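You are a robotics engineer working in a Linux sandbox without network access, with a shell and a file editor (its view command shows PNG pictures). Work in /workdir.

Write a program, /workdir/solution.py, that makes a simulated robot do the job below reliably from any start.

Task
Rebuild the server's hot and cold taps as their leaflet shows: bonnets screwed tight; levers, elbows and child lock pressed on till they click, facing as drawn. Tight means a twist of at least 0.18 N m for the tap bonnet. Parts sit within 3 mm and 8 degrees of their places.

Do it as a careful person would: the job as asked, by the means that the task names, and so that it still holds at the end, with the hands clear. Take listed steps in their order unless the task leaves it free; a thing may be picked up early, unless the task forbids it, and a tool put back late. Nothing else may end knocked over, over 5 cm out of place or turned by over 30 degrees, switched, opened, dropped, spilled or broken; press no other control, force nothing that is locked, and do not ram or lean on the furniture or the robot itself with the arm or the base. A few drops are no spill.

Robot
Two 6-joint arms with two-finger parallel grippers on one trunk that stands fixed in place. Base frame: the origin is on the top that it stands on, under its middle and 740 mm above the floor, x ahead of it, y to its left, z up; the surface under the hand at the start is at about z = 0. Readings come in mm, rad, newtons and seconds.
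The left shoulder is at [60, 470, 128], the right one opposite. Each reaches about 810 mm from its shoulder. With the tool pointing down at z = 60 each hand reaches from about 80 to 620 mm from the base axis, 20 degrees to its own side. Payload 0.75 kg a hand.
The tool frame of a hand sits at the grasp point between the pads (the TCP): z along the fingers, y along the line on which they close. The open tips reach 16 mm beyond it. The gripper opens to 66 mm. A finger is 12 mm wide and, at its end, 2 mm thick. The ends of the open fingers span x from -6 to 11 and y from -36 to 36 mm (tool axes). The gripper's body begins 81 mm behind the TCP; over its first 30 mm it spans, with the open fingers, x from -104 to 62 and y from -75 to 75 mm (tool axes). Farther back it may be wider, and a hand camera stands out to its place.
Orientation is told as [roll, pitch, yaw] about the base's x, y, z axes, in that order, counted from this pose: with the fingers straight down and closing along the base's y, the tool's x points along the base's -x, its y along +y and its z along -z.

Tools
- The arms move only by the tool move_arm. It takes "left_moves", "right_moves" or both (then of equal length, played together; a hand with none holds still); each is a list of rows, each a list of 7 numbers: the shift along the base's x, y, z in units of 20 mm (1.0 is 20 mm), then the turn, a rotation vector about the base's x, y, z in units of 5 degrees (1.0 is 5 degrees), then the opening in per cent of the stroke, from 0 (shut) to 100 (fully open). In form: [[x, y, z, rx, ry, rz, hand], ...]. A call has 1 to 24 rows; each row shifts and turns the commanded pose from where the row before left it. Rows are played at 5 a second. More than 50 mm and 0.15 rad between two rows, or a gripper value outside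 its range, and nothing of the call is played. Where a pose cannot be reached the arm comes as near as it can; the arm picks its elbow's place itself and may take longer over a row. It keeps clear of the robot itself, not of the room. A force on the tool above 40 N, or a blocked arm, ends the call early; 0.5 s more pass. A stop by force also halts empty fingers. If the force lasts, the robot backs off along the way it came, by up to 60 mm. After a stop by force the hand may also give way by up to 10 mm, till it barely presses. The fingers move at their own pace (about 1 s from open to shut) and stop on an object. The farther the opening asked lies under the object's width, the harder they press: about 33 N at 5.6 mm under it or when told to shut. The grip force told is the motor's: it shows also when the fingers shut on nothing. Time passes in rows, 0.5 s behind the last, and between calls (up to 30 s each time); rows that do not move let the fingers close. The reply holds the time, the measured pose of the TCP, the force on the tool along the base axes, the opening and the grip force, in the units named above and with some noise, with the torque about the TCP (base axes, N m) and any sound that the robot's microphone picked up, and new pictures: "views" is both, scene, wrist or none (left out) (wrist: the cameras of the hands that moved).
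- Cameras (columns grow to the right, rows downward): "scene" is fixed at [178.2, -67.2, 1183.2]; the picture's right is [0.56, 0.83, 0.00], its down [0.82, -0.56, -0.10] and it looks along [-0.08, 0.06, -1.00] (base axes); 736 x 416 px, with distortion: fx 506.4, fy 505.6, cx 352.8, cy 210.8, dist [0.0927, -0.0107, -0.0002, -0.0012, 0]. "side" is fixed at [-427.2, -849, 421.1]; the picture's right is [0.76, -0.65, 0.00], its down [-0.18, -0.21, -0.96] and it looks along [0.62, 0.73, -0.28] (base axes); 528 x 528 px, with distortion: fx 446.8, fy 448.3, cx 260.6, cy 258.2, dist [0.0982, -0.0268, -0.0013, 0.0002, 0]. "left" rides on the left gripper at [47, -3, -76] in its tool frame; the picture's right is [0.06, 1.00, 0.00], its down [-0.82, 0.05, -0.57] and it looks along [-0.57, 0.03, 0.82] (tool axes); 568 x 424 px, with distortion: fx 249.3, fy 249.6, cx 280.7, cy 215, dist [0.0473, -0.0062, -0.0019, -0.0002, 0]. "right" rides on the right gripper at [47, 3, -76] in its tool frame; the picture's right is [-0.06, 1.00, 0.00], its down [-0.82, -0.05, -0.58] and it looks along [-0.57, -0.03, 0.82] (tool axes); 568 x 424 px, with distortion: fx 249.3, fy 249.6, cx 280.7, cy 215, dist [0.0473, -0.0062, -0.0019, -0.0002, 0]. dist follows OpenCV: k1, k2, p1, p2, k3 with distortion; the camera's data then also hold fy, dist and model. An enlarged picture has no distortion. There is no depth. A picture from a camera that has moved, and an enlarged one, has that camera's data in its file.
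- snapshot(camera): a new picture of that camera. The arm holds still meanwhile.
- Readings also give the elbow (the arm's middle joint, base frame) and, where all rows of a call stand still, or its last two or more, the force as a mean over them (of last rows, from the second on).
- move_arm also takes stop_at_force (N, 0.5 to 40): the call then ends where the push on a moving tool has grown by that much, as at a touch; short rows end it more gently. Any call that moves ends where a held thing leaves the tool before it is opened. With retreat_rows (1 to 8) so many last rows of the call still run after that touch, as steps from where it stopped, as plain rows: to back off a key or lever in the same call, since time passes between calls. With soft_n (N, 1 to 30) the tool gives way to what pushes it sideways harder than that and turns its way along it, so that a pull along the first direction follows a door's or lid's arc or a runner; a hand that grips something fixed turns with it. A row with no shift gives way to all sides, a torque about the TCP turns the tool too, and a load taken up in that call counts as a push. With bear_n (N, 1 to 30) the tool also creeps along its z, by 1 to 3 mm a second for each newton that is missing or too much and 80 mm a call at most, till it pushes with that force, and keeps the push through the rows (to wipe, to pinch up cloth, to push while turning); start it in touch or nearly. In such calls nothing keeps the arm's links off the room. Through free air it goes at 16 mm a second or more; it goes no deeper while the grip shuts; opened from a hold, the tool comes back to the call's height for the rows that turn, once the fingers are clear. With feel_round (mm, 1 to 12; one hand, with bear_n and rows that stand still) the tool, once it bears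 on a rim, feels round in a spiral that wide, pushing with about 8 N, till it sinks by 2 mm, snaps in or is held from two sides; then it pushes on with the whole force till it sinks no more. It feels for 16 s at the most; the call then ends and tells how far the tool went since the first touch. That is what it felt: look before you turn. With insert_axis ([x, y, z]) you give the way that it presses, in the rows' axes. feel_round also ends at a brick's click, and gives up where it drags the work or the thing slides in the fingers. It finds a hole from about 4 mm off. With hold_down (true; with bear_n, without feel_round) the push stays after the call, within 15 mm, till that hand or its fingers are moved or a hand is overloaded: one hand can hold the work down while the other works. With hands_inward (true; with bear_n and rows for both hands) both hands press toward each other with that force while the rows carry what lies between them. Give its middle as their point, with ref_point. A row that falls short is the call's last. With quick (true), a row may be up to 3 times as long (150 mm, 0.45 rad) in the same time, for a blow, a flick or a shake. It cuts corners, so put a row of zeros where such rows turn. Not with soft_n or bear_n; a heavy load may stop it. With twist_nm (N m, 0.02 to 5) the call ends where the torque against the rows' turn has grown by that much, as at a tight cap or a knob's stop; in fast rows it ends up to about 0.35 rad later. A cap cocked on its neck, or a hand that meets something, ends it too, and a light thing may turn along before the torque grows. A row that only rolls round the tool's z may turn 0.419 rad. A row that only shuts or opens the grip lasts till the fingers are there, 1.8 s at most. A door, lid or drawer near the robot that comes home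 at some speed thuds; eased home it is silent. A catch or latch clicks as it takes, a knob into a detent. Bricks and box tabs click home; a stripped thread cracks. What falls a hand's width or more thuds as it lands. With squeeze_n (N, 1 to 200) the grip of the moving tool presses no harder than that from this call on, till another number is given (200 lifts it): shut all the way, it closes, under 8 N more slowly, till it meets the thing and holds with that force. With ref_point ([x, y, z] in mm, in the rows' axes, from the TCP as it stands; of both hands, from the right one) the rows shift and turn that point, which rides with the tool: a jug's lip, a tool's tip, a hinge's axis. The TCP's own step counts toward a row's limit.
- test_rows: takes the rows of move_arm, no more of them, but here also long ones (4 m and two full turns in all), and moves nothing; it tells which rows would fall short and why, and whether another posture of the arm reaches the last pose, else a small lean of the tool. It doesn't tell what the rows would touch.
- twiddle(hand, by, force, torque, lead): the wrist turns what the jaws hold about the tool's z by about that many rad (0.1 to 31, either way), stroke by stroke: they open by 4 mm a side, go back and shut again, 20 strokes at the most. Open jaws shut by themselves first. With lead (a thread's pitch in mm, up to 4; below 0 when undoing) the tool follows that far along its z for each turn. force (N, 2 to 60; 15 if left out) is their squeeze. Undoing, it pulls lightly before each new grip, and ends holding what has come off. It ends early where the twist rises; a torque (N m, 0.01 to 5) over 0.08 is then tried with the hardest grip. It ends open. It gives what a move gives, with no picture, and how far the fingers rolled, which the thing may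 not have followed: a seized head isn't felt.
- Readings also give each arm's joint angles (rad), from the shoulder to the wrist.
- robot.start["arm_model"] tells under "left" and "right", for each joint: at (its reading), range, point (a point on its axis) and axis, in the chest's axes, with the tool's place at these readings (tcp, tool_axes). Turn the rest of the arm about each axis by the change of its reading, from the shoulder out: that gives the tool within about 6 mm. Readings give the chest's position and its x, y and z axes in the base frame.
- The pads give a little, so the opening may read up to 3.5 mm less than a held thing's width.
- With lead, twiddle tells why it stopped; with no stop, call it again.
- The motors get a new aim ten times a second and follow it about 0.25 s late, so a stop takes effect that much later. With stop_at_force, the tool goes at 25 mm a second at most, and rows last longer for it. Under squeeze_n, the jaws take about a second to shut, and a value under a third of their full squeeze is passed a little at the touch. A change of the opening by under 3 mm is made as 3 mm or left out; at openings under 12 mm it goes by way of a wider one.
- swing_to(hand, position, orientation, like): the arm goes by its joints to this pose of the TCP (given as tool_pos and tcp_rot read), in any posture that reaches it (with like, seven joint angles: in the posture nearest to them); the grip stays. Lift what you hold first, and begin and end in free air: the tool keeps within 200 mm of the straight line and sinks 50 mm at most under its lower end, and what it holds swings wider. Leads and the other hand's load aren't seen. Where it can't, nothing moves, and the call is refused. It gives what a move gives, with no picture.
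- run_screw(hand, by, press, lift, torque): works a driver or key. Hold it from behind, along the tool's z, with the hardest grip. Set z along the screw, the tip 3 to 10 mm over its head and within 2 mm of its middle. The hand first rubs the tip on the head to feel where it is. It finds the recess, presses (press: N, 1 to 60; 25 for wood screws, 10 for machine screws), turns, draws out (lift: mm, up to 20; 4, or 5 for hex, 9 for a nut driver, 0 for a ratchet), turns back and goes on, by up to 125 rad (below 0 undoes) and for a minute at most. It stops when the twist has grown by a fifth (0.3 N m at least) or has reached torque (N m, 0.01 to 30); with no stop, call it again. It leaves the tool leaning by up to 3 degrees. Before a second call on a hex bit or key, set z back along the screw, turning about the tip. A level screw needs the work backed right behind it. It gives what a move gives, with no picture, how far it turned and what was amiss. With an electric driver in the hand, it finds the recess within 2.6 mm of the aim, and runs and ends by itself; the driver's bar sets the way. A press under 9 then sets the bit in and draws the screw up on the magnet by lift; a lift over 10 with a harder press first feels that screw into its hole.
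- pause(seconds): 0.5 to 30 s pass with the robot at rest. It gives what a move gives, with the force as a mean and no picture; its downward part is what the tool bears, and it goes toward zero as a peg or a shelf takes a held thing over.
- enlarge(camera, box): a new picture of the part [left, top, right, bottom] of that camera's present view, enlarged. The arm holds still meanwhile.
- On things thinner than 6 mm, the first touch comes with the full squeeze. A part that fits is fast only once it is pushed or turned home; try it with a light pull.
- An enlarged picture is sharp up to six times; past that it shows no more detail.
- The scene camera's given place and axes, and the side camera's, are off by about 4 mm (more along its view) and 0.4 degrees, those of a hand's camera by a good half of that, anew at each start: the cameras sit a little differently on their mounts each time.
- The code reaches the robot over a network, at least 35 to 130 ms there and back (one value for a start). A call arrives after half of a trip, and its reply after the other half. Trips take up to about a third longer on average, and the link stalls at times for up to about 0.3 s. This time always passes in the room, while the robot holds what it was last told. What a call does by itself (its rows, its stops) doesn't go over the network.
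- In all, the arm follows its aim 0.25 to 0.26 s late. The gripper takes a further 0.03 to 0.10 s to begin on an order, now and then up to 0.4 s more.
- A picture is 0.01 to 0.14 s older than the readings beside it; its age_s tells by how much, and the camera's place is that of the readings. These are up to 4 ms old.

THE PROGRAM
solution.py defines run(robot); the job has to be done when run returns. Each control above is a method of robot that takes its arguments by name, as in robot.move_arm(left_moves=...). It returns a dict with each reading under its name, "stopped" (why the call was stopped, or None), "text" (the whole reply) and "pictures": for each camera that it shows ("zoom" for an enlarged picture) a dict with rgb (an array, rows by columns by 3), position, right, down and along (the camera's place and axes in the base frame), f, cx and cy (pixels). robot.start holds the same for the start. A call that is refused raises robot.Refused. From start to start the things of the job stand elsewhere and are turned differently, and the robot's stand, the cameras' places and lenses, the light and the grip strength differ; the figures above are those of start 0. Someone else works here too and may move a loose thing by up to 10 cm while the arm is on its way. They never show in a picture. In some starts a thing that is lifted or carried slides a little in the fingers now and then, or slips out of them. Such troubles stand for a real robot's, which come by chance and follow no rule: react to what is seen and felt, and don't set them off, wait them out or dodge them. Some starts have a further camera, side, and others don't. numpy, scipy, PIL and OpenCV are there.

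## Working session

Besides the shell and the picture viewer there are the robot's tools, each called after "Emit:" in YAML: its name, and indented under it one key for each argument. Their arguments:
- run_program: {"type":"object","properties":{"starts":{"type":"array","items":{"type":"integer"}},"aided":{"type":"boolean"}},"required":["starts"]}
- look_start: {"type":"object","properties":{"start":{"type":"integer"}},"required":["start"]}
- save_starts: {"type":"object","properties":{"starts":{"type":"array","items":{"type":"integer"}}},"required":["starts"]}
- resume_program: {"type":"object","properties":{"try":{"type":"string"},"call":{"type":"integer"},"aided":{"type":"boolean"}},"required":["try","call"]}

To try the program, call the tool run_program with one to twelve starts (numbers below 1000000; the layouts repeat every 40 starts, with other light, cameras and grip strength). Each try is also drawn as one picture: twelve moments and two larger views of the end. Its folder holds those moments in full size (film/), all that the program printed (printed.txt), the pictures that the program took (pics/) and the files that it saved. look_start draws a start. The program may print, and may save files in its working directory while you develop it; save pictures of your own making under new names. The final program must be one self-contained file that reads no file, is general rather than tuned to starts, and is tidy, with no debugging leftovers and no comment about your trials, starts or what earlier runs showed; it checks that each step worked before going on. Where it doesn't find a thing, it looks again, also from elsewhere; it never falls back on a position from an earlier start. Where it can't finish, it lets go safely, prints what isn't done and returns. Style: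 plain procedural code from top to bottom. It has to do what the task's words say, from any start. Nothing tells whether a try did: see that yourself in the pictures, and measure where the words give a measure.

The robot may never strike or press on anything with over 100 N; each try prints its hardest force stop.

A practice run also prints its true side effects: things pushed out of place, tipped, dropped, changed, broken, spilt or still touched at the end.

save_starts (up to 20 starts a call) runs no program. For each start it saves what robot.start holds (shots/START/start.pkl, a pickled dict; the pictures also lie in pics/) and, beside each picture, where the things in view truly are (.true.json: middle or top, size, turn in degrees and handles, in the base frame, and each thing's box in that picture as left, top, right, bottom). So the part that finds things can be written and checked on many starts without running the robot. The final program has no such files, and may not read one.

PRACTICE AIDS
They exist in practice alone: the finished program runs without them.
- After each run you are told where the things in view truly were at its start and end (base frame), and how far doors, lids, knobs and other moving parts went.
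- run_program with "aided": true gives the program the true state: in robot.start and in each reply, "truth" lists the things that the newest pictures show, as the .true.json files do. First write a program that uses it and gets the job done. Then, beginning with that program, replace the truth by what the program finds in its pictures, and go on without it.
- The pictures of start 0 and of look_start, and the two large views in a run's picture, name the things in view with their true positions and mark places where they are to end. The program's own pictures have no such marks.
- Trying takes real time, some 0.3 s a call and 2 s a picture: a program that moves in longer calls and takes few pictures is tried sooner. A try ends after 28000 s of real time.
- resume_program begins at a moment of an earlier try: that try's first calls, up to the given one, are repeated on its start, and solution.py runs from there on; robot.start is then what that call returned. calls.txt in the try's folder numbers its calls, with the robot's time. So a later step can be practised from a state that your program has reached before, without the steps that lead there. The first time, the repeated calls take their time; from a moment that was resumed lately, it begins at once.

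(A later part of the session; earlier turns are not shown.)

Emit:
run_program:
  starts: [2189,2229,2128,2129,2130,2131,2132,2133,2134,2135,2136,2137]
  aided: false

```text
start 2189: the program ran to its end; ended at 1549 s after 1002 calls; force stops 0; side effects: none; picture: runs/082_start2189/film.png
truly, at the start (base frame, mm): valve cup middle [297.0, 280.0, 10.0], turned -84.0 degrees; valve stem middle [277.0, -129.0, 26.0], turned -148.0 degrees; valve spring middle [358.0, 146.0, 8.0], turned 99.0 degrees; sealing ring middle [226.0, 289.0, 21.0], turned -93.0 degrees; valve cup middle [191.0, -406.0, 10.0], turned -167.0 degrees; valve stem middle [277.0, -172.0, 26.0], turned -105.0 degrees; valve spring middle [206.0, -171.0, 8.0], turned -81.0 degrees; sealing ring middle [263.0, -334.0, 21.0], turned -106.0 degrees; tap bonnet middle [337.0, -10.0, 12.0], turned 58.0 degrees; red tap lever middle [130.0, -265.0, 13.0], turned 120.0 degrees; inlet elbow middle [14.0, 250.0, 8.0], turned 124.0 degrees; tap bonnet middle [353.0, -105.0, 12.0], turned -102.0 degrees; blue tap lever middle [27.0, 96.0, 10.0], turned -173.0 degrees; inlet elbow middle [50.0, -66.0, 8.0], turned 176.0 degrees; child lock button middle [-89.0, -215.0, 7.0], turned -162.0 degrees; tap leaflet middle [502.0, -67.0, 133.0], turned -86.0 degrees
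truly, at the end (base frame, mm): valve cup middle [192.0, 38.0, 60.0], turned -112.0 degrees; valve stem middle [191.0, -58.0, 82.0], turned -162.0 degrees; valve spring middle [192.0, 39.0, 81.0], turned 82.0 degrees; sealing ring middle [193.0, 39.0, 69.0], turned -122.0 degrees; valve cup middle [191.0, -58.0, 60.0], turned -128.0 degrees; valve stem middle [192.0, 38.0, 82.0], turned -90.0 degrees; valve spring middle [192.0, -60.0, 81.0], turned -82.0 degrees; sealing ring middle [192.0, -59.0, 69.0], turned -60.0 degrees; tap bonnet middle [192.0, 38.0, 83.0], turned 75.0 degrees; red tap lever middle [172.0, 38.0, 108.0], turned -91.0 degrees; inlet elbow middle [264.0, 38.0, 78.0], turned -91.0 degrees; tap bonnet middle [192.0, -58.0, 83.0], turned -72.0 degrees; blue tap lever middle [171.0, -58.0, 104.0], turned -90.0 degrees; inlet elbow middle [264.0, -58.0, 78.0], turned -91.0 degrees; child lock button middle [192.0, 38.0, 121.0], turned 145.0 degrees; tap parts block middle [277.0, -288.0, 10.0], turned -106.0 degrees
Both taps are rebuilt.

start 2229: the program ran to its end; ended at 1354 s after 921 calls; force stops 0; side effects: none; picture: runs/082_start2229/film.png
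truly, at the start (base frame, mm): valve cup middle [297.0, 280.0, 10.0], turned -84.0 degrees; valve stem middle [277.0, -129.0, 26.0], turned -148.0 degrees; valve spring middle [358.0, 146.0, 8.0], turned 99.0 degrees; sealing ring middle [226.0, 289.0, 21.0], turned -93.0 degrees; valve cup middle [191.0, -406.0, 10.0], turned -167.0 degrees; valve stem middle [277.0, -172.0, 26.0], turned -105.0 degrees; valve spring middle [206.0, -171.0, 8.0], turned -81.0 degrees; sealing ring middle [263.0, -334.0, 21.0], turned -106.0 degrees; tap bonnet middle [337.0, -10.0, 12.0], turned 58.0 degrees; red tap lever middle [130.0, -265.0, 13.0], turned 120.0 degrees; inlet elbow middle [14.0, 250.0, 8.0], turned 124.0 degrees; tap bonnet middle [353.0, -105.0, 12.0], turned -102.0 degrees; blue tap lever middle [27.0, 96.0, 10.0], turned -173.0 degrees; inlet elbow middle [50.0, -66.0, 8.0], turned 176.0 degrees; child lock button middle [-89.0, -215.0, 7.0], turned -162.0 degrees; tap leaflet middle [502.0, -67.0, 133.0], turned -86.0 degrees
truly, at the end (base frame, mm): valve cup middle [192.0, 37.0, 60.0], turned -104.0 degrees; valve stem middle [192.0, 38.0, 82.0], turned -142.0 degrees; valve spring middle [192.0, 37.0, 81.0], turned 83.0 degrees; sealing ring middle [192.0, 37.0, 69.0], turned -107.0 degrees; valve cup middle [192.0, -58.0, 60.0], turned -133.0 degrees; valve stem middle [192.0, -58.0, 82.0], turned -90.0 degrees; valve spring middle [192.0, -59.0, 81.0], turned -68.0 degrees; sealing ring middle [191.0, -58.0, 69.0], turned -61.0 degrees; tap bonnet middle [192.0, -58.0, 83.0], turned 73.0 degrees; red tap lever middle [172.0, 38.0, 108.0], turned -91.0 degrees; inlet elbow middle [264.0, 38.0, 78.0], turned -89.0 degrees; tap bonnet middle [192.0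, 38.0, 83.0], turned -117.0 degrees; blue tap lever middle [171.0, -58.0, 104.0], turned -91.0 degrees; inlet elbow middle [264.0, -58.0, 78.0], turned -91.0 degrees; child lock button middle [192.0, 38.0, 121.0], turned 154.0 degrees; tap parts block middle [278.0, -288.0, 10.0], turned -106.0 degrees
Both taps are rebuilt.

start 2128: the program ran to its end; ended at 642 s after 412 calls; force stops 0; side effects: none; picture: runs/082_start2128/film.png
truly, at the start (base frame, mm): valve cup middle [219.0, -21.0, 10.0], turned 167.0 degrees; valve stem middle [92.0, -54.0, 26.0], turned -141.0 degrees; valve spring middle [464.0, 233.0, 8.0], turned 21.0 degrees; sealing ring middle [379.0, 208.0, 21.0], turned -101.0 degrees; valve cup middle [283.0, -382.0, 10.0], turned 32.0 degrees; valve stem middle [454.0, -84.0, 26.0], turned 143.0 degrees; valve spring middle [278.0, -206.0, 8.0], turned 99.0 degrees; sealing ring middle [404.0, -352.0, 21.0], turned -105.0 degrees; tap bonnet middle [222.0, -144.0, 12.0], turned -131.0 degrees; red tap lever middle [154.0, -346.0, 13.0], turned 60.0 degrees; inlet elbow middle [137.0, 99.0, 8.0], turned 63.0 degrees; tap bonnet middle [206.0, -266.0, 12.0], turned -165.0 degrees; blue tap lever middle [315.0, 350.0, 10.0], turned -35.0 degrees; inlet elbow middle [114.0, -197.0, 8.0], turned -114.0 degrees; child lock button middle [117.0, -7.0, 7.0], turned -63.0 degrees; tap parts block middle [370.0, 161.0, 10.0], turned -101.0 degrees
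truly, at the end (base frame, mm): valve cup middle [292.0, -12.0, 60.0], turned -161.0 degrees; valve stem middle [292.0, -11.0, 82.0], turned -148.0 degrees; valve spring middle [291.0, -12.0, 81.0], turned -5.0 degrees; sealing ring middle [376.0, 171.0, 15.0], turned -78.0 degrees; valve cup middle [292.0, -108.0, 60.0], turned 82.0 degrees; valve stem middle [293.0, -108.0, 82.0], turned 162.0 degrees; valve spring middle [294.0, -108.0, 81.0], turned 102.0 degrees; sealing ring middle [292.0, -107.0, 69.0], turned -61.0 degrees; tap bonnet middle [222.0, -144.0, 12.0], turned -131.0 degrees; red tap lever middle [154.0, -346.0, 13.0], turned 60.0 degrees; inlet elbow middle [137.0, 99.0, 8.0], turned 63.0 degrees; tap bonnet middle [206.0, -266.0, 12.0], turned -165.0 degrees; blue tap lever middle [315.0, 350.0, 10.0], turned -35.0 degrees; inlet elbow middle [114.0, -197.0, 8.0], turned -114.0 degrees; child lock button middle [117.0, -7.0, 7.0], turned -63.0 degrees; tap parts block middle [416.0, -305.0, 10.0], turned -105.0 degrees
The ring could not be fitted. Not done: ring, bonnet, elbow, red lever, blue lever, lock

start 2129: the program ran to its end; ended at 1366 s after 922 calls; force stops 0; side effects: none; picture: runs/082_start2129/film.png
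truly, at the start (base frame, mm): valve cup middle [74.0, 343.0, 10.0], turned -105.0 degrees; valve stem middle [352.0, 198.0, 26.0], turned 107.0 degrees; valve spring middle [315.0, 52.0, 8.0], turned 88.0 degrees; sealing ring middle [270.0, 299.0, 21.0], turned -104.0 degrees; valve cup middle [179.0, 167.0, 10.0], turned 150.0 degrees; valve stem middle [66.0, 37.0, 26.0], turned 77.0 degrees; valve spring middle [117.0, -240.0, 8.0], turned -131.0 degrees; sealing ring middle [237.0, -278.0, 21.0], turned -69.0 degrees; tap bonnet middle [57.0, 94.0, 12.0], turned 60.0 degrees; red tap lever middle [385.0, -284.0, 13.0], turned 12.0 degrees; inlet elbow middle [163.0, 267.0, 8.0], turned 165.0 degrees; tap bonnet middle [-11.0, -215.0, 12.0], turned 111.0 degrees; blue tap lever middle [339.0, 135.0, 10.0], turned 166.0 degrees; inlet elbow middle [66.0, -193.0, 8.0], turned 57.0 degrees; child lock button middle [124.0, 97.0, 7.0], turned 146.0 degrees; tap parts block middle [259.0, 253.0, 10.0], turned -104.0 degrees
truly, at the end (base frame, mm): valve cup middle [192.0, 39.0, 60.0], turned -97.0 degrees; valve stem middle [192.0, 38.0, 82.0], turned 89.0 degrees; valve spring middle [192.0, 37.0, 81.0], turned 32.0 degrees; sealing ring middle [193.0, 38.0, 69.0], turned -120.0 degrees; valve cup middle [192.0, -59.0, 60.0], turned 135.0 degrees; valve stem middle [192.0, -59.0, 82.0], turned 89.0 degrees; valve spring middle [193.0, -59.0, 81.0], turned -132.0 degrees; sealing ring middle [191.0, -58.0, 69.0], turned -39.0 degrees; tap bonnet middle [192.0, 38.0, 83.0], turned 59.0 degrees; red tap lever middle [172.0, 38.0, 108.0], turned -91.0 degrees; inlet elbow middle [264.0, 38.0, 78.0], turned -89.0 degrees; tap bonnet middle [192.0, -58.0, 83.0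], turned 84.0 degrees; blue tap lever middle [171.0, -58.0, 104.0], turned -89.0 degrees; inlet elbow middle [264.0, -58.0, 78.0], turned -91.0 degrees; child lock button middle [192.0, 38.0, 121.0], turned 144.0 degrees; tap parts block middle [258.0, 252.0, 10.0], turned -104.0 degrees
Both taps are rebuilt.

start 2130: the program ran to its end; ended at 1691 s after 1109 calls; force stops 0; side effects: none; picture: runs/082_start2130/film.png
truly, at the start (base frame, mm): valve cup middle [449.0, -41.0, 10.0], turned 28.0 degrees; valve stem middle [412.0, 205.0, 26.0], turned -106.0 degrees; valve spring middle [290.0, 11.0, 12.0], turned 97.0 degrees; sealing ring middle [313.0, 255.0, 21.0], turned -94.0 degrees; valve cup middle [213.0, -24.0, 10.0], turned -90.0 degrees; valve stem middle [418.0, 51.0, 26.0], turned 81.0 degrees; valve spring middle [113.0, -324.0, 8.0], turned 80.0 degrees; sealing ring middle [409.0, -275.0, 21.0], turned -111.0 degrees; tap bonnet middle [189.0, 79.0, 12.0], turned -119.0 degrees; red tap lever middle [283.0, -268.0, 13.0], turned 49.0 degrees; inlet elbow middle [428.0, 133.0, 8.0], turned 168.0 degrees; tap bonnet middle [217.0, -440.0, 12.0], turned 104.0 degrees; blue tap lever middle [414.0, 366.0, 10.0], turned -171.0 degrees; inlet elbow middle [51.0, -149.0, 8.0], turned -12.0 degrees; child lock button middle [329.0, -438.0, 7.0], turned 167.0 degrees; tap parts block middle [310.0, 207.0, 10.0], turned -94.0 degrees
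truly, at the end (base frame, mm): valve cup middle [292.0, -108.0, 60.0], turned 35.0 degrees; valve stem middle [292.0, -108.0, 82.0], turned -151.0 degrees; valve spring middle [292.0, -12.0, 81.0], turned 131.0 degrees; sealing ring middle [292.0, -107.0, 69.0], turned -118.0 degrees; valve cup middle [292.0, -12.0, 60.0], turned -79.0 degrees; valve stem middle [292.0, -11.0, 82.0], turned 57.0 degrees; valve spring middle [291.0, -108.0, 81.0], turned 67.0 degrees; sealing ring middle [292.0, -12.0, 69.0], turned -63.0 degrees; tap bonnet middle [292.0, -12.0, 83.0], turned 79.0 degrees; red tap lever middle [271.0, -12.0, 108.0], turned -90.0 degrees; inlet elbow middle [364.0, -108.0, 78.0], turned -91.0 degrees; tap bonnet middle [292.0, -108.0, 83.0], turned 157.0 degrees; blue tap lever middle [271.0, -108.0, 104.0], turned -89.0 degrees; inlet elbow middle [364.0, -13.0, 78.0], turned -93.0 degrees; child lock button middle [292.0, -12.0, 121.0], turned -134.0 degrees; hanging peg middle [373.0, 847.0, 46.0], turned -90.0 degrees
Both taps are rebuilt.

start 2131: the program ran to its end; ended at 1337 s after 888 calls; force stops 0; side effects: none; picture: runs/082_start2131/film.png
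truly, at the start (base frame, mm): valve cup middle [251.0, -49.0, 10.0], turned 152.0 degrees; valve stem middle [235.0, -10.0, 26.0], turned -164.0 degrees; valve spring middle [257.0, -117.0, 8.0], turned 34.0 degrees; sealing ring middle [412.0, 206.0, 21.0], turned -71.0 degrees; valve cup middle [43.0, -303.0, 10.0], turned -55.0 degrees; valve stem middle [317.0, -346.0, 26.0], turned -66.0 degrees; valve spring middle [389.0, -207.0, 8.0], turned 79.0 degrees; sealing ring middle [418.0, -393.0, 21.0], turned -89.0 degrees; tap bonnet middle [330.0, 162.0, 12.0], turned -32.0 degrees; red tap lever middle [132.0, -264.0, 13.0], turned -63.0 degrees; inlet elbow middle [231.0, 37.0, 8.0], turned -124.0 degrees; tap bonnet middle [285.0, -418.0, 12.0], turned 150.0 degrees; blue tap lever middle [498.0, -37.0, 10.0], turned 125.0 degrees; inlet elbow middle [138.0, -121.0, 8.0], turned -112.0 degrees; child lock button middle [341.0, -288.0, 7.0], turned 0.0 degrees; tap parts block middle [427.0, 160.0, 10.0], turned -71.0 degrees
truly, at the end (base frame, mm): valve cup middle [342.0, -12.0, 60.0], turned 120.0 degrees; valve stem middle [342.0, -108.0, 82.0], turned 166.0 degrees; valve spring middle [341.0, -109.0, 81.0], turned 22.0 degrees; sealing ring middle [342.0, -13.0, 69.0], turned -45.0 degrees; valve stem middle [341.0, -12.0, 82.0], turned -46.0 degrees; valve spring middle [341.0, -12.0, 81.0], turned 45.0 degrees; sealing ring middle [342.0, -108.0, 69.0], turned -45.0 degrees; tap bonnet middle [342.0, -12.0, 83.0], turned -31.0 degrees; red tap lever middle [321.0, -12.0, 108.0], turned -89.0 degrees; inlet elbow middle [414.0, -12.0, 78.0], turned -89.0 degrees; tap bonnet middle [342.0, -108.0, 83.0], turned 130.0 degrees; blue tap lever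 middle [321.0, -108.0, 104.0], turned -91.0 degrees; inlet elbow middle [414.0, -108.0, 78.0], turned -90.0 degrees; child lock button middle [342.0, -12.0, 121.0], turned 25.0 degrees; tap parts block middle [417.0, -345.0, 10.0], turned -89.0 degrees
Both taps are rebuilt.

start 2132: the program ran to its end; ended at 1420 s after 956 calls; force stops 0; side effects: none; picture: runs/082_start2132/film.png
truly, at the start (base frame, mm): valve cup middle [370.0, 149.0, 10.0], turned -44.0 degrees; valve stem middle [475.0, 237.0, 26.0], turned -108.0 degrees; valve spring middle [270.0, 9.0, 12.0], turned 53.0 degrees; sealing ring middle [251.0, 315.0, 21.0], turned -69.0 degrees; valve cup middle [346.0, -154.0, 10.0], turned -13.0 degrees; valve stem middle [2.0, -215.0, 26.0], turned 23.0 degrees; valve spring middle [201.0, -371.0, 8.0], turned -116.0 degrees; sealing ring middle [261.0, -275.0, 21.0], turned -76.0 degrees; tap bonnet middle [69.0, 79.0, 12.0], turned 121.0 degrees; red tap lever middle [146.0, -69.0, 13.0], turned 152.0 degrees; inlet elbow middle [134.0, 63.0, 8.0], turned 100.0 degrees; tap bonnet middle [71.0, -70.0, 12.0], turned 107.0 degrees; blue tap lever middle [94.0, 319.0, 10.0], turned -156.0 degrees; inlet elbow middle [156.0, -228.0, 8.0], turned 51.0 degrees; child lock button middle [255.0, -362.0, 7.0], turned 48.0 degrees; tap leaflet middle [497.0, -117.0, 133.0], turned -96.0 degrees
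truly, at the end (base frame, mm): valve spring middle [242.0, 38.0, 81.0], turned 48.0 degrees; sealing ring middle [243.0, 38.0, 69.0], turned -84.0 degrees; valve cup middle [242.0, -58.0, 60.0], turned -4.0 degrees; valve stem middle [242.0, -58.0, 82.0], turned -15.0 degrees; valve spring middle [241.0, -57.0, 81.0], turned -97.0 degrees; sealing ring middle [241.0, -58.0, 69.0], turned -46.0 degrees; tap bonnet middle [242.0, -58.0, 83.0], turned 79.0 degrees; red tap lever middle [222.0, 38.0, 108.0], turned -91.0 degrees; inlet elbow middle [314.0, 38.0, 78.0], turned -89.0 degrees; tap bonnet middle [242.0, 38.0, 83.0], turned 105.0 degrees; blue tap lever middle [221.0, -58.0, 104.0], turned -91.0 degrees; inlet elbow middle [314.0, -58.0, 78.0], turned -90.0 degrees; child lock button middle [242.0, 38.0, 121.0], turned 96.0 degrees; tap parts block middle [268.0, 270.0, 10.0], turned -69.0 degrees; tap parts block middle [249.0, -229.0, 10.0], turned -76.0 degrees; hanging peg middle [323.0, 897.0, 46.0], turned -90.0 degrees
Both taps are rebuilt.

start 2133: the program ran to its end; ended at 1421 s after 945 calls; force stops 0; side effects: none; picture: runs/082_start2133/film.png
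truly, at the start (base frame, mm): valve cup middle [298.0, 333.0, 10.0], turned -26.0 degrees; valve stem middle [414.0, 180.0, 26.0], turned -5.0 degrees; valve spring middle [241.0, 2.0, 8.0], turned -177.0 degrees; sealing ring middle [331.0, 229.0, 21.0], turned -104.0 degrees; valve cup middle [211.0, -472.0, 10.0], turned 89.0 degrees; valve stem middle [420.0, -52.0, 26.0], turned -5.0 degrees; valve spring middle [229.0, -424.0, 8.0], turned -140.0 degrees; sealing ring middle [442.0, -359.0, 21.0], turned -97.0 degrees; tap bonnet middle [87.0, 169.0, 12.0], turned -26.0 degrees; red tap lever middle [145.0, -124.0, 13.0], turned -5.0 degrees; inlet elbow middle [168.0, -2.0, 8.0], turned 164.0 degrees; tap bonnet middle [450.0, -143.0, 12.0], turned 94.0 degrees; blue tap lever middle [475.0, 88.0, 10.0], turned -6.0 degrees; inlet elbow middle [110.0, -238.0, 8.0], turned -169.0 degrees; child lock button middle [202.0, -55.0, 7.0], turned -3.0 degrees; tap parts block middle [320.0, 183.0, 10.0], turned -104.0 degrees
truly, at the end (base frame, mm): valve cup middle [292.0, -11.0, 60.0], turned -70.0 degrees; valve stem middle [292.0, -12.0, 82.0], turned -34.0 degrees; valve spring middle [293.0, -11.0, 81.0], turned 108.0 degrees; sealing ring middle [293.0, -11.0, 69.0], turned -121.0 degrees; valve stem middle [292.0, -108.0, 82.0], turned 15.0 degrees; sealing ring middle [293.0, -108.0, 69.0], turned -50.0 degrees; tap bonnet middle [292.0, -12.0, 83.0], turned -37.0 degrees; red tap lever middle [272.0, -11.0, 108.0], turned -92.0 degrees; inlet elbow middle [364.0, -12.0, 78.0], turned -90.0 degrees; tap bonnet middle [292.0, -108.0, 83.0], turned 101.0 degrees; blue tap lever middle [271.0, -108.0, 104.0], turned -91.0 degrees; inlet elbow middle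 [364.0, -108.0, 78.0], turned -89.0 degrees; child lock button middle [292.0, -12.0, 121.0], turned 12.0 degrees; tap parts block middle [448.0, -312.0, 10.0], turned -97.0 degrees
Both taps are rebuilt.

start 2134: the program ran to its end; ended at 1445 s after 956 calls; force stops 0; side effects: none; picture: runs/082_start2134/film.png
truly, at the start (base frame, mm): valve cup middle [353.0, -36.0, 10.0], turned 18.0 degrees; valve stem middle [65.0, 104.0, 26.0], turned 37.0 degrees; valve spring middle [-19.0, 135.0, 8.0], turned 91.0 degrees; sealing ring middle [356.0, 270.0, 21.0], turned -103.0 degrees; valve cup middle [311.0, -158.0, 10.0], turned -179.0 degrees; valve stem middle [269.0, 7.0, 30.0], turned -29.0 degrees; valve spring middle [362.0, -197.0, 8.0], turned -167.0 degrees; sealing ring middle [297.0, -325.0, 21.0], turned -89.0 degrees; tap bonnet middle [200.0, 352.0, 12.0], turned 25.0 degrees; red tap lever middle [194.0, -171.0, 13.0], turned -144.0 degrees; inlet elbow middle [115.0, 72.0, 8.0], turned -134.0 degrees; tap bonnet middle [34.0, -206.0, 12.0], turned -102.0 degrees; blue tap lever middle [145.0, 144.0, 10.0], turned -175.0 degrees; inlet elbow middle [388.0, -330.0, 8.0], turned -122.0 degrees; child lock button middle [79.0, -314.0, 7.0], turned 88.0 degrees; tap parts block middle [296.0, -277.0, 10.0], turned -89.0 degrees
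truly, at the end (base frame, mm): valve cup middle [242.0, -57.0, 60.0], turned 86.0 degrees; valve stem middle [242.0, 38.0, 82.0], turned 66.0 degrees; valve spring middle [242.0, 38.0, 81.0], turned 62.0 degrees; sealing ring middle [242.0, 38.0, 69.0], turned -134.0 degrees; valve cup middle [242.0, 38.0, 60.0], turned -138.0 degrees; valve stem middle [242.0, -58.0, 82.0], turned 23.0 degrees; valve spring middle [241.0, -57.0, 81.0], turned -149.0 degrees; sealing ring middle [241.0, -58.0, 69.0], turned -42.0 degrees; tap bonnet middle [242.0, 38.0, 83.0], turned 9.0 degrees; red tap lever middle [222.0, 37.0, 108.0], turned -88.0 degrees; inlet elbow middle [314.0, 38.0, 78.0], turned -91.0 degrees; tap bonnet middle [242.0, -58.0, 83.0], turned -154.0 degrees; blue tap lever middle [221.0, -58.0, 104.0], turned -90.0 degrees; inlet elbow middle [314.0, -58.0, 78.0], turned -92.0 degrees; child lock button middle [242.0, 38.0, 121.0], turned 45.0 degrees; tap parts block middle [296.0, -277.0, 10.0], turned -89.0 degrees
Both taps are rebuilt.

start 2135: the program ran to its end; ended at 1369 s after 911 calls; force stops 0; side effects: none; picture: runs/082_start2135/film.png
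truly, at the start (base frame, mm): valve cup middle [368.0, -69.0, 10.0], turned 155.0 degrees; valve stem middle [204.0, 156.0, 26.0], turned -168.0 degrees; valve spring middle [242.0, 288.0, 8.0], turned -27.0 degrees; sealing ring middle [316.0, 249.0, 21.0], turned -81.0 degrees; valve cup middle [9.0, -191.0, 10.0], turned -59.0 degrees; valve stem middle [118.0, 156.0, 26.0], turned 16.0 degrees; valve spring middle [398.0, 35.0, 8.0], turned -74.0 degrees; sealing ring middle [235.0, -343.0, 21.0], turned -82.0 degrees; tap bonnet middle [182.0, 305.0, 12.0], turned -120.0 degrees; red tap lever middle [26.0, -306.0, 13.0], turned -29.0 degrees; inlet elbow middle [141.0, 223.0, 8.0], turned -3.0 degrees; tap bonnet middle [118.0, -38.0, 12.0], turned -26.0 degrees; blue tap lever middle [437.0, 258.0, 10.0], turned 142.0 degrees; inlet elbow middle [118.0, -119.0, 8.0], turned 52.0 degrees; child lock button middle [127.0, 61.0, 7.0], turned -69.0 degrees; tap leaflet middle [551.0, -46.0, 133.0], turned -86.0 degrees
truly, at the end (base frame, mm): valve cup middle [242.0, -58.0, 60.0], turned -177.0 degrees; valve stem middle [241.0, 38.0, 82.0], turned -168.0 degrees; valve spring middle [241.0, -58.0, 81.0], turned -55.0 degrees; sealing ring middle [242.0, 37.0, 69.0], turned -93.0 degrees; valve cup middle [242.0, 38.0, 60.0], turned -84.0 degrees; valve stem middle [242.0, -57.0, 82.0], turned 17.0 degrees; valve spring middle [242.0, 39.0, 81.0], turned -83.0 degrees; sealing ring middle [241.0, -58.0, 69.0], turned -37.0 degrees; tap bonnet middle [242.0, 38.0, 83.0], turned -150.0 degrees; red tap lever middle [222.0, 38.0, 108.0], turned -90.0 degrees; inlet elbow middle [314.0, 38.0, 78.0], turned -90.0 degrees; tap bonnet middle [242.0, -58.0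, 83.0], turned -17.0 degrees; blue tap lever middle [221.0, -58.0, 104.0], turned -91.0 degrees; inlet elbow middle [314.0, -58.0, 78.0], turned -90.0 degrees; child lock button middle [242.0, 38.0, 121.0], turned -67.0 degrees; tap parts block middle [228.0, -296.0, 10.0], turned -82.0 degrees
Both taps are rebuilt.

start 2136: the program ran to its end; ended at 1510 s after 958 calls; force stops 0; side effects: none; picture: runs/082_start2136/film.png
truly, at the start (base frame, mm): valve cup middle [175.0, 338.0, 10.0], turned -80.0 degrees; valve stem middle [287.0, 422.0, 26.0], turned 90.0 degrees; valve spring middle [243.0, 477.0, 8.0], turned -15.0 degrees; sealing ring middle [306.0, 363.0, 21.0], turned -93.0 degrees; valve cup middle [193.0, 238.0, 10.0], turned -145.0 degrees; valve stem middle [137.0, -17.0, 26.0], turned 4.0 degrees; valve spring middle [105.0, -132.0, 8.0], turned 50.0 degrees; sealing ring middle [325.0, -182.0, 21.0], turned -79.0 degrees; tap bonnet middle [22.0, 220.0, 12.0], turned 85.0 degrees; red tap lever middle [191.0, -141.0, 13.0], turned -168.0 degrees; inlet elbow middle [101.0, 316.0, 8.0], turned 97.0 degrees; tap bonnet middle [82.0, 32.0, 12.0], turned 1.0 degrees; blue tap lever middle [142.0, 93.0, 10.0], turned 78.0 degrees; inlet elbow middle [30.0, -79.0, 8.0], turned -9.0 degrees; child lock button middle [223.0, -250.0, 7.0], turned 84.0 degrees; tap parts block middle [304.0, 315.0, 10.0], turned -93.0 degrees
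truly, at the end (base frame, mm): valve cup middle [242.0, 42.0, 60.0], turned -100.0 degrees; valve stem middle [242.0, 42.0, 82.0], turned 44.0 degrees; valve spring middle [242.0, 138.0, 81.0], turned -81.0 degrees; sealing ring middle [242.0, 138.0, 69.0], turned 171.0 degrees; valve cup middle [242.0, 138.0, 60.0], turned -143.0 degrees; valve stem middle [242.0, 138.0, 82.0], turned 15.0 degrees; valve spring middle [242.0, 42.0, 81.0], turned 38.0 degrees; sealing ring middle [241.0, 42.0, 69.0], turned -32.0 degrees; tap bonnet middle [242.0, 138.0, 83.0], turned 131.0 degrees; red tap lever middle [222.0, 137.0, 108.0], turned -88.0 degrees; inlet elbow middle [314.0, 42.0, 78.0], turned -89.0 degrees; tap bonnet middle [242.0, 42.0, 83.0], turned -62.0 degrees; blue tap lever middle [222.0, 42.0, 104.0], turned -91.0 degrees; inlet elbow middle [314.0, 138.0, 78.0], turned -91.0 degrees; child lock button middle [242.0, 138.0, 121.0], turned 97.0 degrees; tap parts block middle [304.0, 315.0, 10.0], turned -93.0 degrees
Both taps are rebuilt.

start 2137: the program ran to its end; ended at 1522 s after 980 calls; force stops 1, the hardest at 40 N; side effects: none; picture: runs/082_start2137/film.png
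truly, at the start (base frame, mm): valve cup middle [352.0, 271.0, 10.0], turned 168.0 degrees; valve stem middle [479.0, 26.0, 26.0], turned 152.0 degrees; valve spring middle [326.0, 192.0, 8.0], turned 28.0 degrees; sealing ring middle [428.0, 303.0, 21.0], turned -91.0 degrees; valve cup middle [507.0, -221.0, 10.0], turned -134.0 degrees; valve stem middle [319.0, -184.0, 26.0], turned -111.0 degrees; valve spring middle [411.0, -306.0, 8.0], turned 102.0 degrees; sealing ring middle [379.0, -234.0, 21.0], turned -104.0 degrees; tap bonnet middle [552.0, 349.0, 12.0], turned -83.0 degrees; red tap lever middle [289.0, -248.0, 13.0], turned -116.0 degrees; inlet elbow middle [252.0, 194.0, 8.0], turned -129.0 degrees; tap bonnet middle [78.0, -133.0, 12.0], turned 58.0 degrees; blue tap lever middle [443.0, 388.0, 10.0], turned 158.0 degrees; inlet elbow middle [122.0, -25.0, 8.0], turned 35.0 degrees; child lock button middle [467.0, -237.0, 7.0], turned -93.0 degrees; tap parts block middle [391.0, -187.0, 10.0], turned -104.0 degrees
truly, at the end (base frame, mm): valve cup middle [342.0, 88.0, 60.0], turned 143.0 degrees; valve stem middle [342.0, 88.0, 82.0], turned 135.0 degrees; valve spring middle [341.0, 88.0, 81.0], turned 6.0 degrees; sealing ring middle [342.0, 88.0, 69.0], turned -102.0 degrees; valve cup middle [342.0, -8.0, 60.0], turned -98.0 degrees; valve stem middle [342.0, -9.0, 82.0], turned -101.0 degrees; valve spring middle [341.0, -9.0, 81.0], turned 128.0 degrees; sealing ring middle [342.0, -8.0, 69.0], turned -60.0 degrees; tap bonnet middle [342.0, 88.0, 83.0], turned -176.0 degrees; red tap lever middle [322.0, 88.0, 108.0], turned -90.0 degrees; inlet elbow middle [414.0, -8.0, 78.0], turned -90.0 degrees; tap bonnet middle [342.0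, -8.0, 83.0], turned -114.0 degrees; blue tap lever middle [321.0, -8.0, 104.0], turned -89.0 degrees; inlet elbow middle [414.0, 88.0, 78.0], turned -90.0 degrees; child lock button middle [342.0, 88.0, 121.0], turned -62.0 degrees; tap parts block middle [427.0, 255.0, 10.0], turned -91.0 degrees
Both taps are rebuilt.
```

```bash
cd /workdir; cp cand_082.py good_082.py; ls runs/082_start2128; cat runs/082_start2128/printed.txt | tail -20; sed -n '250,412p' runs/082_start2128/calls.txt | cut -c1-200
```

```text
calls.txt
film
film.png
pics
printed.txt
solution.py
The ring could not be fitted. Not done: ring, bonnet, elbow, red lever, blue lever, lock
250 380.2 s move_arm
251 381.1 s swing_to
252 384.6 s move_arm
253 384.7 s enlarge
254 387.6 s swing_to
255 389.4 s move_arm
256 389.6 s enlarge
257 391.5 s move_arm
258 391.6 s enlarge
259 392.8 s move_arm
260 393.6 s move_arm
261 395.2 s move_arm
262 396.8 s move_arm
263 398.4 s move_arm
264 398.5 s enlarge
265 399.4 s swing_to
266 404.0 s move_arm
267 404.1 s enlarge
268 405.3 s move_arm
269 405.4 s enlarge
270 407.2 s move_arm
271 407.3 s enlarge
272 408.3 s move_arm
273 409.1 s move_arm
274 410.0 s move_arm
275 410.8 s move_arm
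276 412.3 s move_arm
277 413.1 s move_arm
278 414.0 s move_arm
279 415.3 s move_arm
280 417.0 s move_arm
281 417.9 s swing_to
282 419.6 s move_arm
283 419.8 s enlarge
284 421.2 s swing_to
285 426.1 s move_arm
286 427.0 s swing_to
287 431.5 s move_arm
288 431.6 s enlarge
289 434.0 s swing_to
290 436.0 s move_arm
291 436.1 s enlarge
292 438.0 s move_arm
293 438.2 s enlarge
294 439.3 s move_arm
295 440.2 s move_arm
296 441.5 s move_arm
297 443.0 s move_arm
298 444.4 s move_arm
299 444.6 s enlarge
300 445.5 s swing_to
301 448.2 s move_arm
302 448.3 s enlarge
303 449.7 s pause
304 450.7 s move_arm
305 451.5 s move_arm
306 453.2 s move_arm
307 454.0 s swing_to
308 455.1 s swing_to
309 457.6 s move_arm
310 457.8 s enlarge
311 459.6 s swing_to
312 463.9 s move_arm
313 464.8 s swing_to
314 470.3 s move_arm
315 470.5 s enlarge
316 471.7 s swing_to
317 475.9 s move_arm
318 476.1 s enlarge
319 477.2 s swing_to
320 482.9 s move_arm
321 485.1 s move_arm
322 485.3 s enlarge
323 485.6 s enlarge
324 486.1 s enlarge
325 486.4 s enlarge
326 486.8 s enlarge
327 487.9 s enlarge
328 489.9 s enlarge
329 491.9 s enlarge
330 493.1 s enlarge
331 494.2 s enlarge
332 496.1 s enlarge
333 497.4 s enlarge
334 498.9 s swing_to
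335 503.7 s move_arm
336 503.9 s enlarge
337 507.8 s swing_to
338 510.6 s move_arm
339 510.7 s enlarge
340 512.6 s swing_to
341 516.7 s move_arm
342 516.9 s enlarge
343 518.9 s swing_to
344 524.4 s move_arm
345 526.6 s move_arm
346 526.8 s enlarge
347 527.2 s enlarge
348 527.6 s enlarge
349 528.0 s enlarge
350 528.4 s enlarge
351 529.6 s enlarge
352 531.9 s enlarge
353 534.0 s enlarge
354 535.2 s enlarge
355 536.4 s enlarge
356 538.4 s enlarge
357 539.6 s enlarge
358 541.2 s swing_to
359 545.9 s move_arm
360 546.1 s enlarge
361 549.7 s swing_to
362 554.3 s move_arm
363 555.1 s swing_to
364 560.7 s move_arm
365 560.8 s enlarge
366 562.0 s swing_to
367 566.1 s move_arm
368 566.3 s enlarge
369 567.4 s swing_to
370 573.0 s move_arm
371 575.1 s move_arm
372 575.2 s enlarge
373 575.6 s enlarge
374 576.0 s enlarge
375 576.3 s enlarge
376 576.7 s enlarge
377 577.9 s enlarge
378 580.2 s enlarge
379 582.5 s enlarge
380 583.7 s enlarge
381 584.5 s enlarge
382 586.4 s enlarge
383 587.7 s enlarge
384 589.2 s swing_to
385 593.9 s move_arm
386 594.1 s enlarge
387 598.1 s swing_to
388 600.8 s move_arm
389 601.0 s enlarge
390 602.9 s swing_to
391 607.0 s move_arm
392 607.1 s enlarge
393 609.0 s swing_to
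394 614.5 s move_arm
395 615.4 s move_arm
396 615.5 s enlarge
397 615.9 s enlarge
398 616.3 s enlarge
399 616.6 s enlarge
400 617.0 s enlarge
401 618.1 s enlarge
402 620.2 s enlarge
403 622.1 s enlarge
404 623.2 s enlarge
405 624.3 s enlarge
406 626.0 s enlarge
407 627.3 s enlarge
408 628.8 s swing_to
409 633.5 s move_arm
410 633.6 s enlarge
411 637.5 s swing_to
412 642.0 s move_arm
```

View /workdir/runs/082_start2128/film.png

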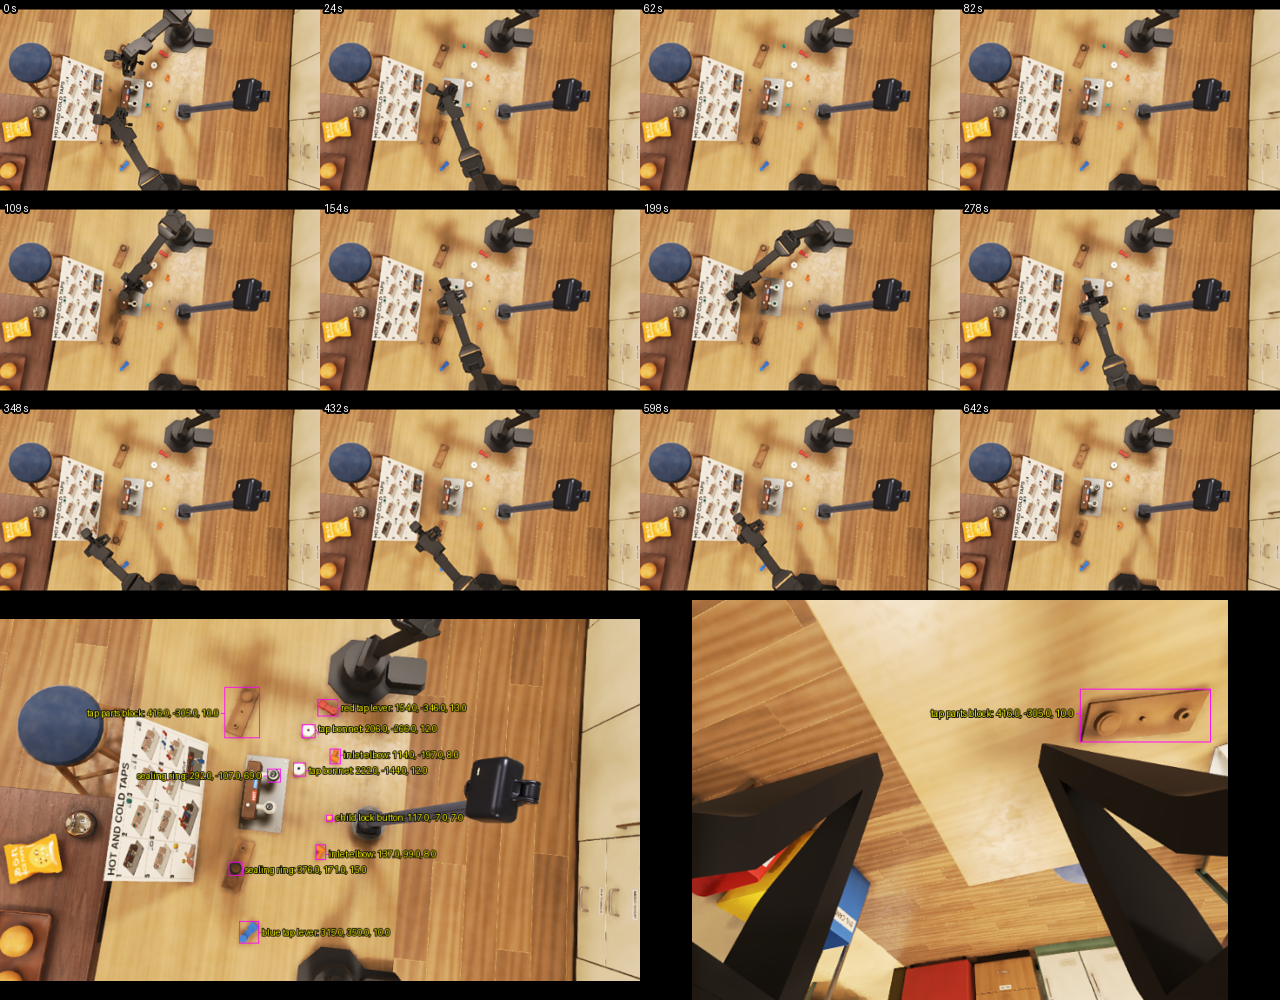

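```bash
cd /workdir && cat t123.py t124.py; ls runs/082_start2128/pics | grep png | sed -n '95,200p' | tr '\n' ' '; cat src/l_job.py
```

```text
import sys,glob,cv2,numpy as np
run,a,b,step,out=sys.argv[1],int(sys.argv[2]),int(sys.argv[3]),int(sys.argv[4]),sys.argv[5]
num=lambda f:int(f.split('/')[-1].split('_')[0])
fs=[f for f in sorted(glob.glob('runs/%s/pics/*.png'%run),key=num) if a<=num(f)<=b][::step]; tiles=[]
for f in fs:
    im=cv2.resize(cv2.imread(f),(140,105),interpolation=cv2.INTER_AREA); cv2.putText(im,str(num(f)),(2,12),0,0.42,(0,255,255),1); tiles.append(im)
while len(tiles)%10: tiles.append(0*tiles[0])
print(len(tiles))
cv2.imwrite(out,np.vstack([np.hstack(tiles[i:i+10]) for i in range(0,len(tiles),10)]))
import sys,glob,json,cv2,numpy as np
run=sys.argv[1]; P=np.array(eval(sys.argv[2]),float); a,b=int(sys.argv[3]),int(sys.argv[4]); R=float(sys.argv[5]); out=[]
for f in sorted(glob.glob('runs/%s/pics/*.json'%run),key=lambda f:int(f.split('/')[-1].split('_')[0])):
    c=json.load(open(f)); n=int(f.split('/')[-1].split('_')[0])
    if not a<=n<=b: continue
    p=np.array(c['position']); al=np.array(c['along']); r=np.array(c['right']); d=np.array(c['down'])
    v=P-p; z=v@al
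    if z<20: continue
    u=c['cx']+c['f']*(v@r)/z; w=c['cy']+c['f']*(v@d)/z
    im=cv2.imread(f[:-5]+'.png'); h,wd=im.shape[:2]
    if 0<u<wd and 0<w<h:
        s=2*R*c['f']/z/175; M=np.array([[s,0,u-87*s],[0,s,w-87*s]])
        t=cv2.warpAffine(im,M,(175,175),flags=cv2.WARP_INVERSE_MAP|cv2.INTER_CUBIC); cv2.putText(t,'%d z%d'%(n,z),(2,12),0,0.42,(0,255,255),1); out.append(t)
while len(out)%8: out.append(0*out[0])
print(len(out)); cv2.imwrite(sys.argv[6],np.vstack([np.hstack(out[i:i+8]) for i in range(0,len(out),8)]))
372_zoom.png 373_zoom.png 374_zoom.png 375_zoom.png 378_zoom.png 382_zoom.png 385_zoom.png 389_zoom.png 390_zoom.png 391_zoom.png 392_zoom.png 393_zoom.png 394_zoom.png 395_zoom.png 396_zoom.png 397_zoom.png 398_zoom.png 399_zoom.png 401_zoom.png 404_zoom.png 409_zoom.png 412_zoom.png 417_zoom.png 418_zoom.png 419_zoom.png 420_zoom.png 421_zoom.png 422_zoom.png 423_zoom.png 424_zoom.png 425_zoom.png 426_zoom.png 427_zoom.png 428_zoom.png 431_zoom.png 435_zoom.png 438_zoom.png 442_zoom.png 443_zoom.png 444_zoom.png 445_zoom.png 446_zoom.png 447_zoom.png 448_zoom.png 449_zoom.png 450_zoom.png 451_zoom.png 452_zoom.png 453_zoom.png 457_zoom.png 

# ----------------------------------------------------------------------------------- the job

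def note_on_tap(job, arm, part, side):
    """Looks whether a part lies on a tap, and notes how: in its place or perched."""
    spec = KINDS[part.kind]
    rise = 6 if part.kind == "bonnet" else 1 if spec.top else 0
    if not inspect(job, arm, part, side, spec.seat + rise):
        job.dropped.add(part.kind)
        return False
    forget(job, [other for other in loose(job, part.kind)
                 if norm(place_of(other) - place_of(part)) < 20])
    job.things.append(part)
    if sits(job, part, side, rise + 4.5) or part.kind == "ring":
        part.side, part.doubt = side, 0.5
    else:
        part.side, part.spread, part.near, part.quality = None, PERCHED, True, 1.5
    return True


def check_tap(job, arm, part, side):
    """Notes a part that was left on a tap, if need be with the other hand's camera. If it is gone,
    spring and stem may have gone with it: they count as lost where the part under them is seen."""
    arms = sorted(job.arms, key=lambda other: other is not arm)
    seen = any(note_on_tap(job, each, part, side) for each in arms)
    if seen or part.kind not in ("spring", "ring", "bonnet"):
        return
    inner = [other for name in ("spring", "stem", "cup") for other in job.things
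             if other.kind == name and other.side == side]
    for other in inner:
        if inspect(job, arm, other, side, KINDS[other.kind].seat):
            return
        forget(job, [other])
        job.dropped.add(other.kind)
    job.things += inner


def look_for_strays(job, arm, name):
    """A part that got away may have come to lie on a tap."""
    for side in wanted(job, name):
        note_on_tap(job, arm, thing(name, seat_of(job, name, side)), side)


def bring_part(job, name):
    """Makes the next move with the loose parts of one kind, or first has a close look at them.
    Tells whether there is such a move."""
    plan = choose_plan(job, name)
    unsure = [plan.part, plan.target.hooked] if plan else likeliest(job, name)
    unsure = [part for part in unsure if part and not part.near]
    if unsure:
        look_closer(job, unsure[0], plan and plan.arm)
    elif plan is None:
        return False
    elif move_part(job, plan):
        if plan.target.side:
            check_tap(job, plan.arm, plan.part, plan.target.side)
    elif plan.held is not None and norm((plan.arm.pose - job.unit)[:2, 3]) < 150:
        look_for_strays(job, plan.arm, plan.part.kind)
    return True


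def kinds_to_do(job):
    return [name for name, spec in KINDS.items()
            if sum(part.kind == name and part.fast for part in job.things) < len(spec.sides)]


def assemble(job):
    """Fits and fastens the parts in the leaflet's order. Returns why it had to give up, if so."""
    steps, setbacks, searches = Counter(), Counter(), Counter()
    while kinds_to_do(job):
        name = kinds_to_do(job)[0]
        part = next((p for p in job.things if p.kind == name and p.side and not p.fast), None)
        steps[name] += 1
        if steps[name] > 50 or setbacks[name] > 3:
            return f"The {name} could not be fitted."
        if part:
            part.fast = fasten(job, part)
            if not part.fast:
                setbacks[name] += 1
                forget(job, [part])
                check_tap(job, nearest_arm(job, place_of(part)), part, part.side)
        elif loose(job, name):
            if not bring_part(job, name):
                setbacks[name] += 1
                forget(job, loose(job, name))
                job.dropped.add(name)
        elif searches[name] < 6:
            searches[name] += 1
            if name in job.dropped:
                look_for_strays(job, job.arms[searches[name] % 2], name)
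            if missing(job, [name]):
                search(job, [name], searches[name] > 1)
        else:
            return f"The {name} was not found."
    return None


def prepare(job):
    """Measures cameras and arms, and finds the things. Tells whether the tap unit is among them."""
    for arm in job.arms:
        measure_mount(arm, make_view(job.robot.start["pictures"][arm.hand]))
        renew_order(job, arm)
        high, parked = drawn_in(arm.q[0]), drawn_in(0.3 * arm.side)
        follow(job, arm, np.vstack([joint_line(arm, arm.q, high), joint_line(arm, high, parked)]))
    if not (find_fixtures(job) and calibrate(job)):
        return False
    for arm in job.arms:
        park(job, arm)
    job.scene = align_scene(job)
    for everywhere in (False, True):
        if missing(job, KINDS):
            search(job, list(KINDS), everywhere)
    return True


def stand_back(job):
    """Lets go of whatever is still held, and parks the arms."""
    if job.in_hand:
        put_back(job, job.in_hand)
    for arm in job.arms:
        if arm.opening == 0 and arm.width > 1.5:
            let_go(job, arm, arm.width + ROOM_FOR_FINGERS)
        park(job, arm)


def run(robot):
    """Does the job, tells what isn't done, and takes the hands away."""
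    job = Record(robot=robot, arms=[make_arm(robot.start, hand) for hand in HANDS], unit=None,
                 things=[], scene=None, scene_shift=np.eye(4), dropped=set(), found_empty=[],
                 failed_grips=[], clicks=0, in_hand=None)
    take_readings(job, robot.start)
    try:
        hindrance = assemble(job) if prepare(job) else "The tap unit was not found."
    except (robot.Refused, ValueError) as trouble:
        hindrance = f"The work was broken off: {trouble}."
    if hindrance:
        print(hindrance, "Not done:", ", ".join(kinds_to_do(job)))
    else:
        print("Both taps are rebuilt.")
    try:
        stand_back(job)
    except robot.Refused as trouble:
        print(f"The arms could not be parked: {trouble}")
```

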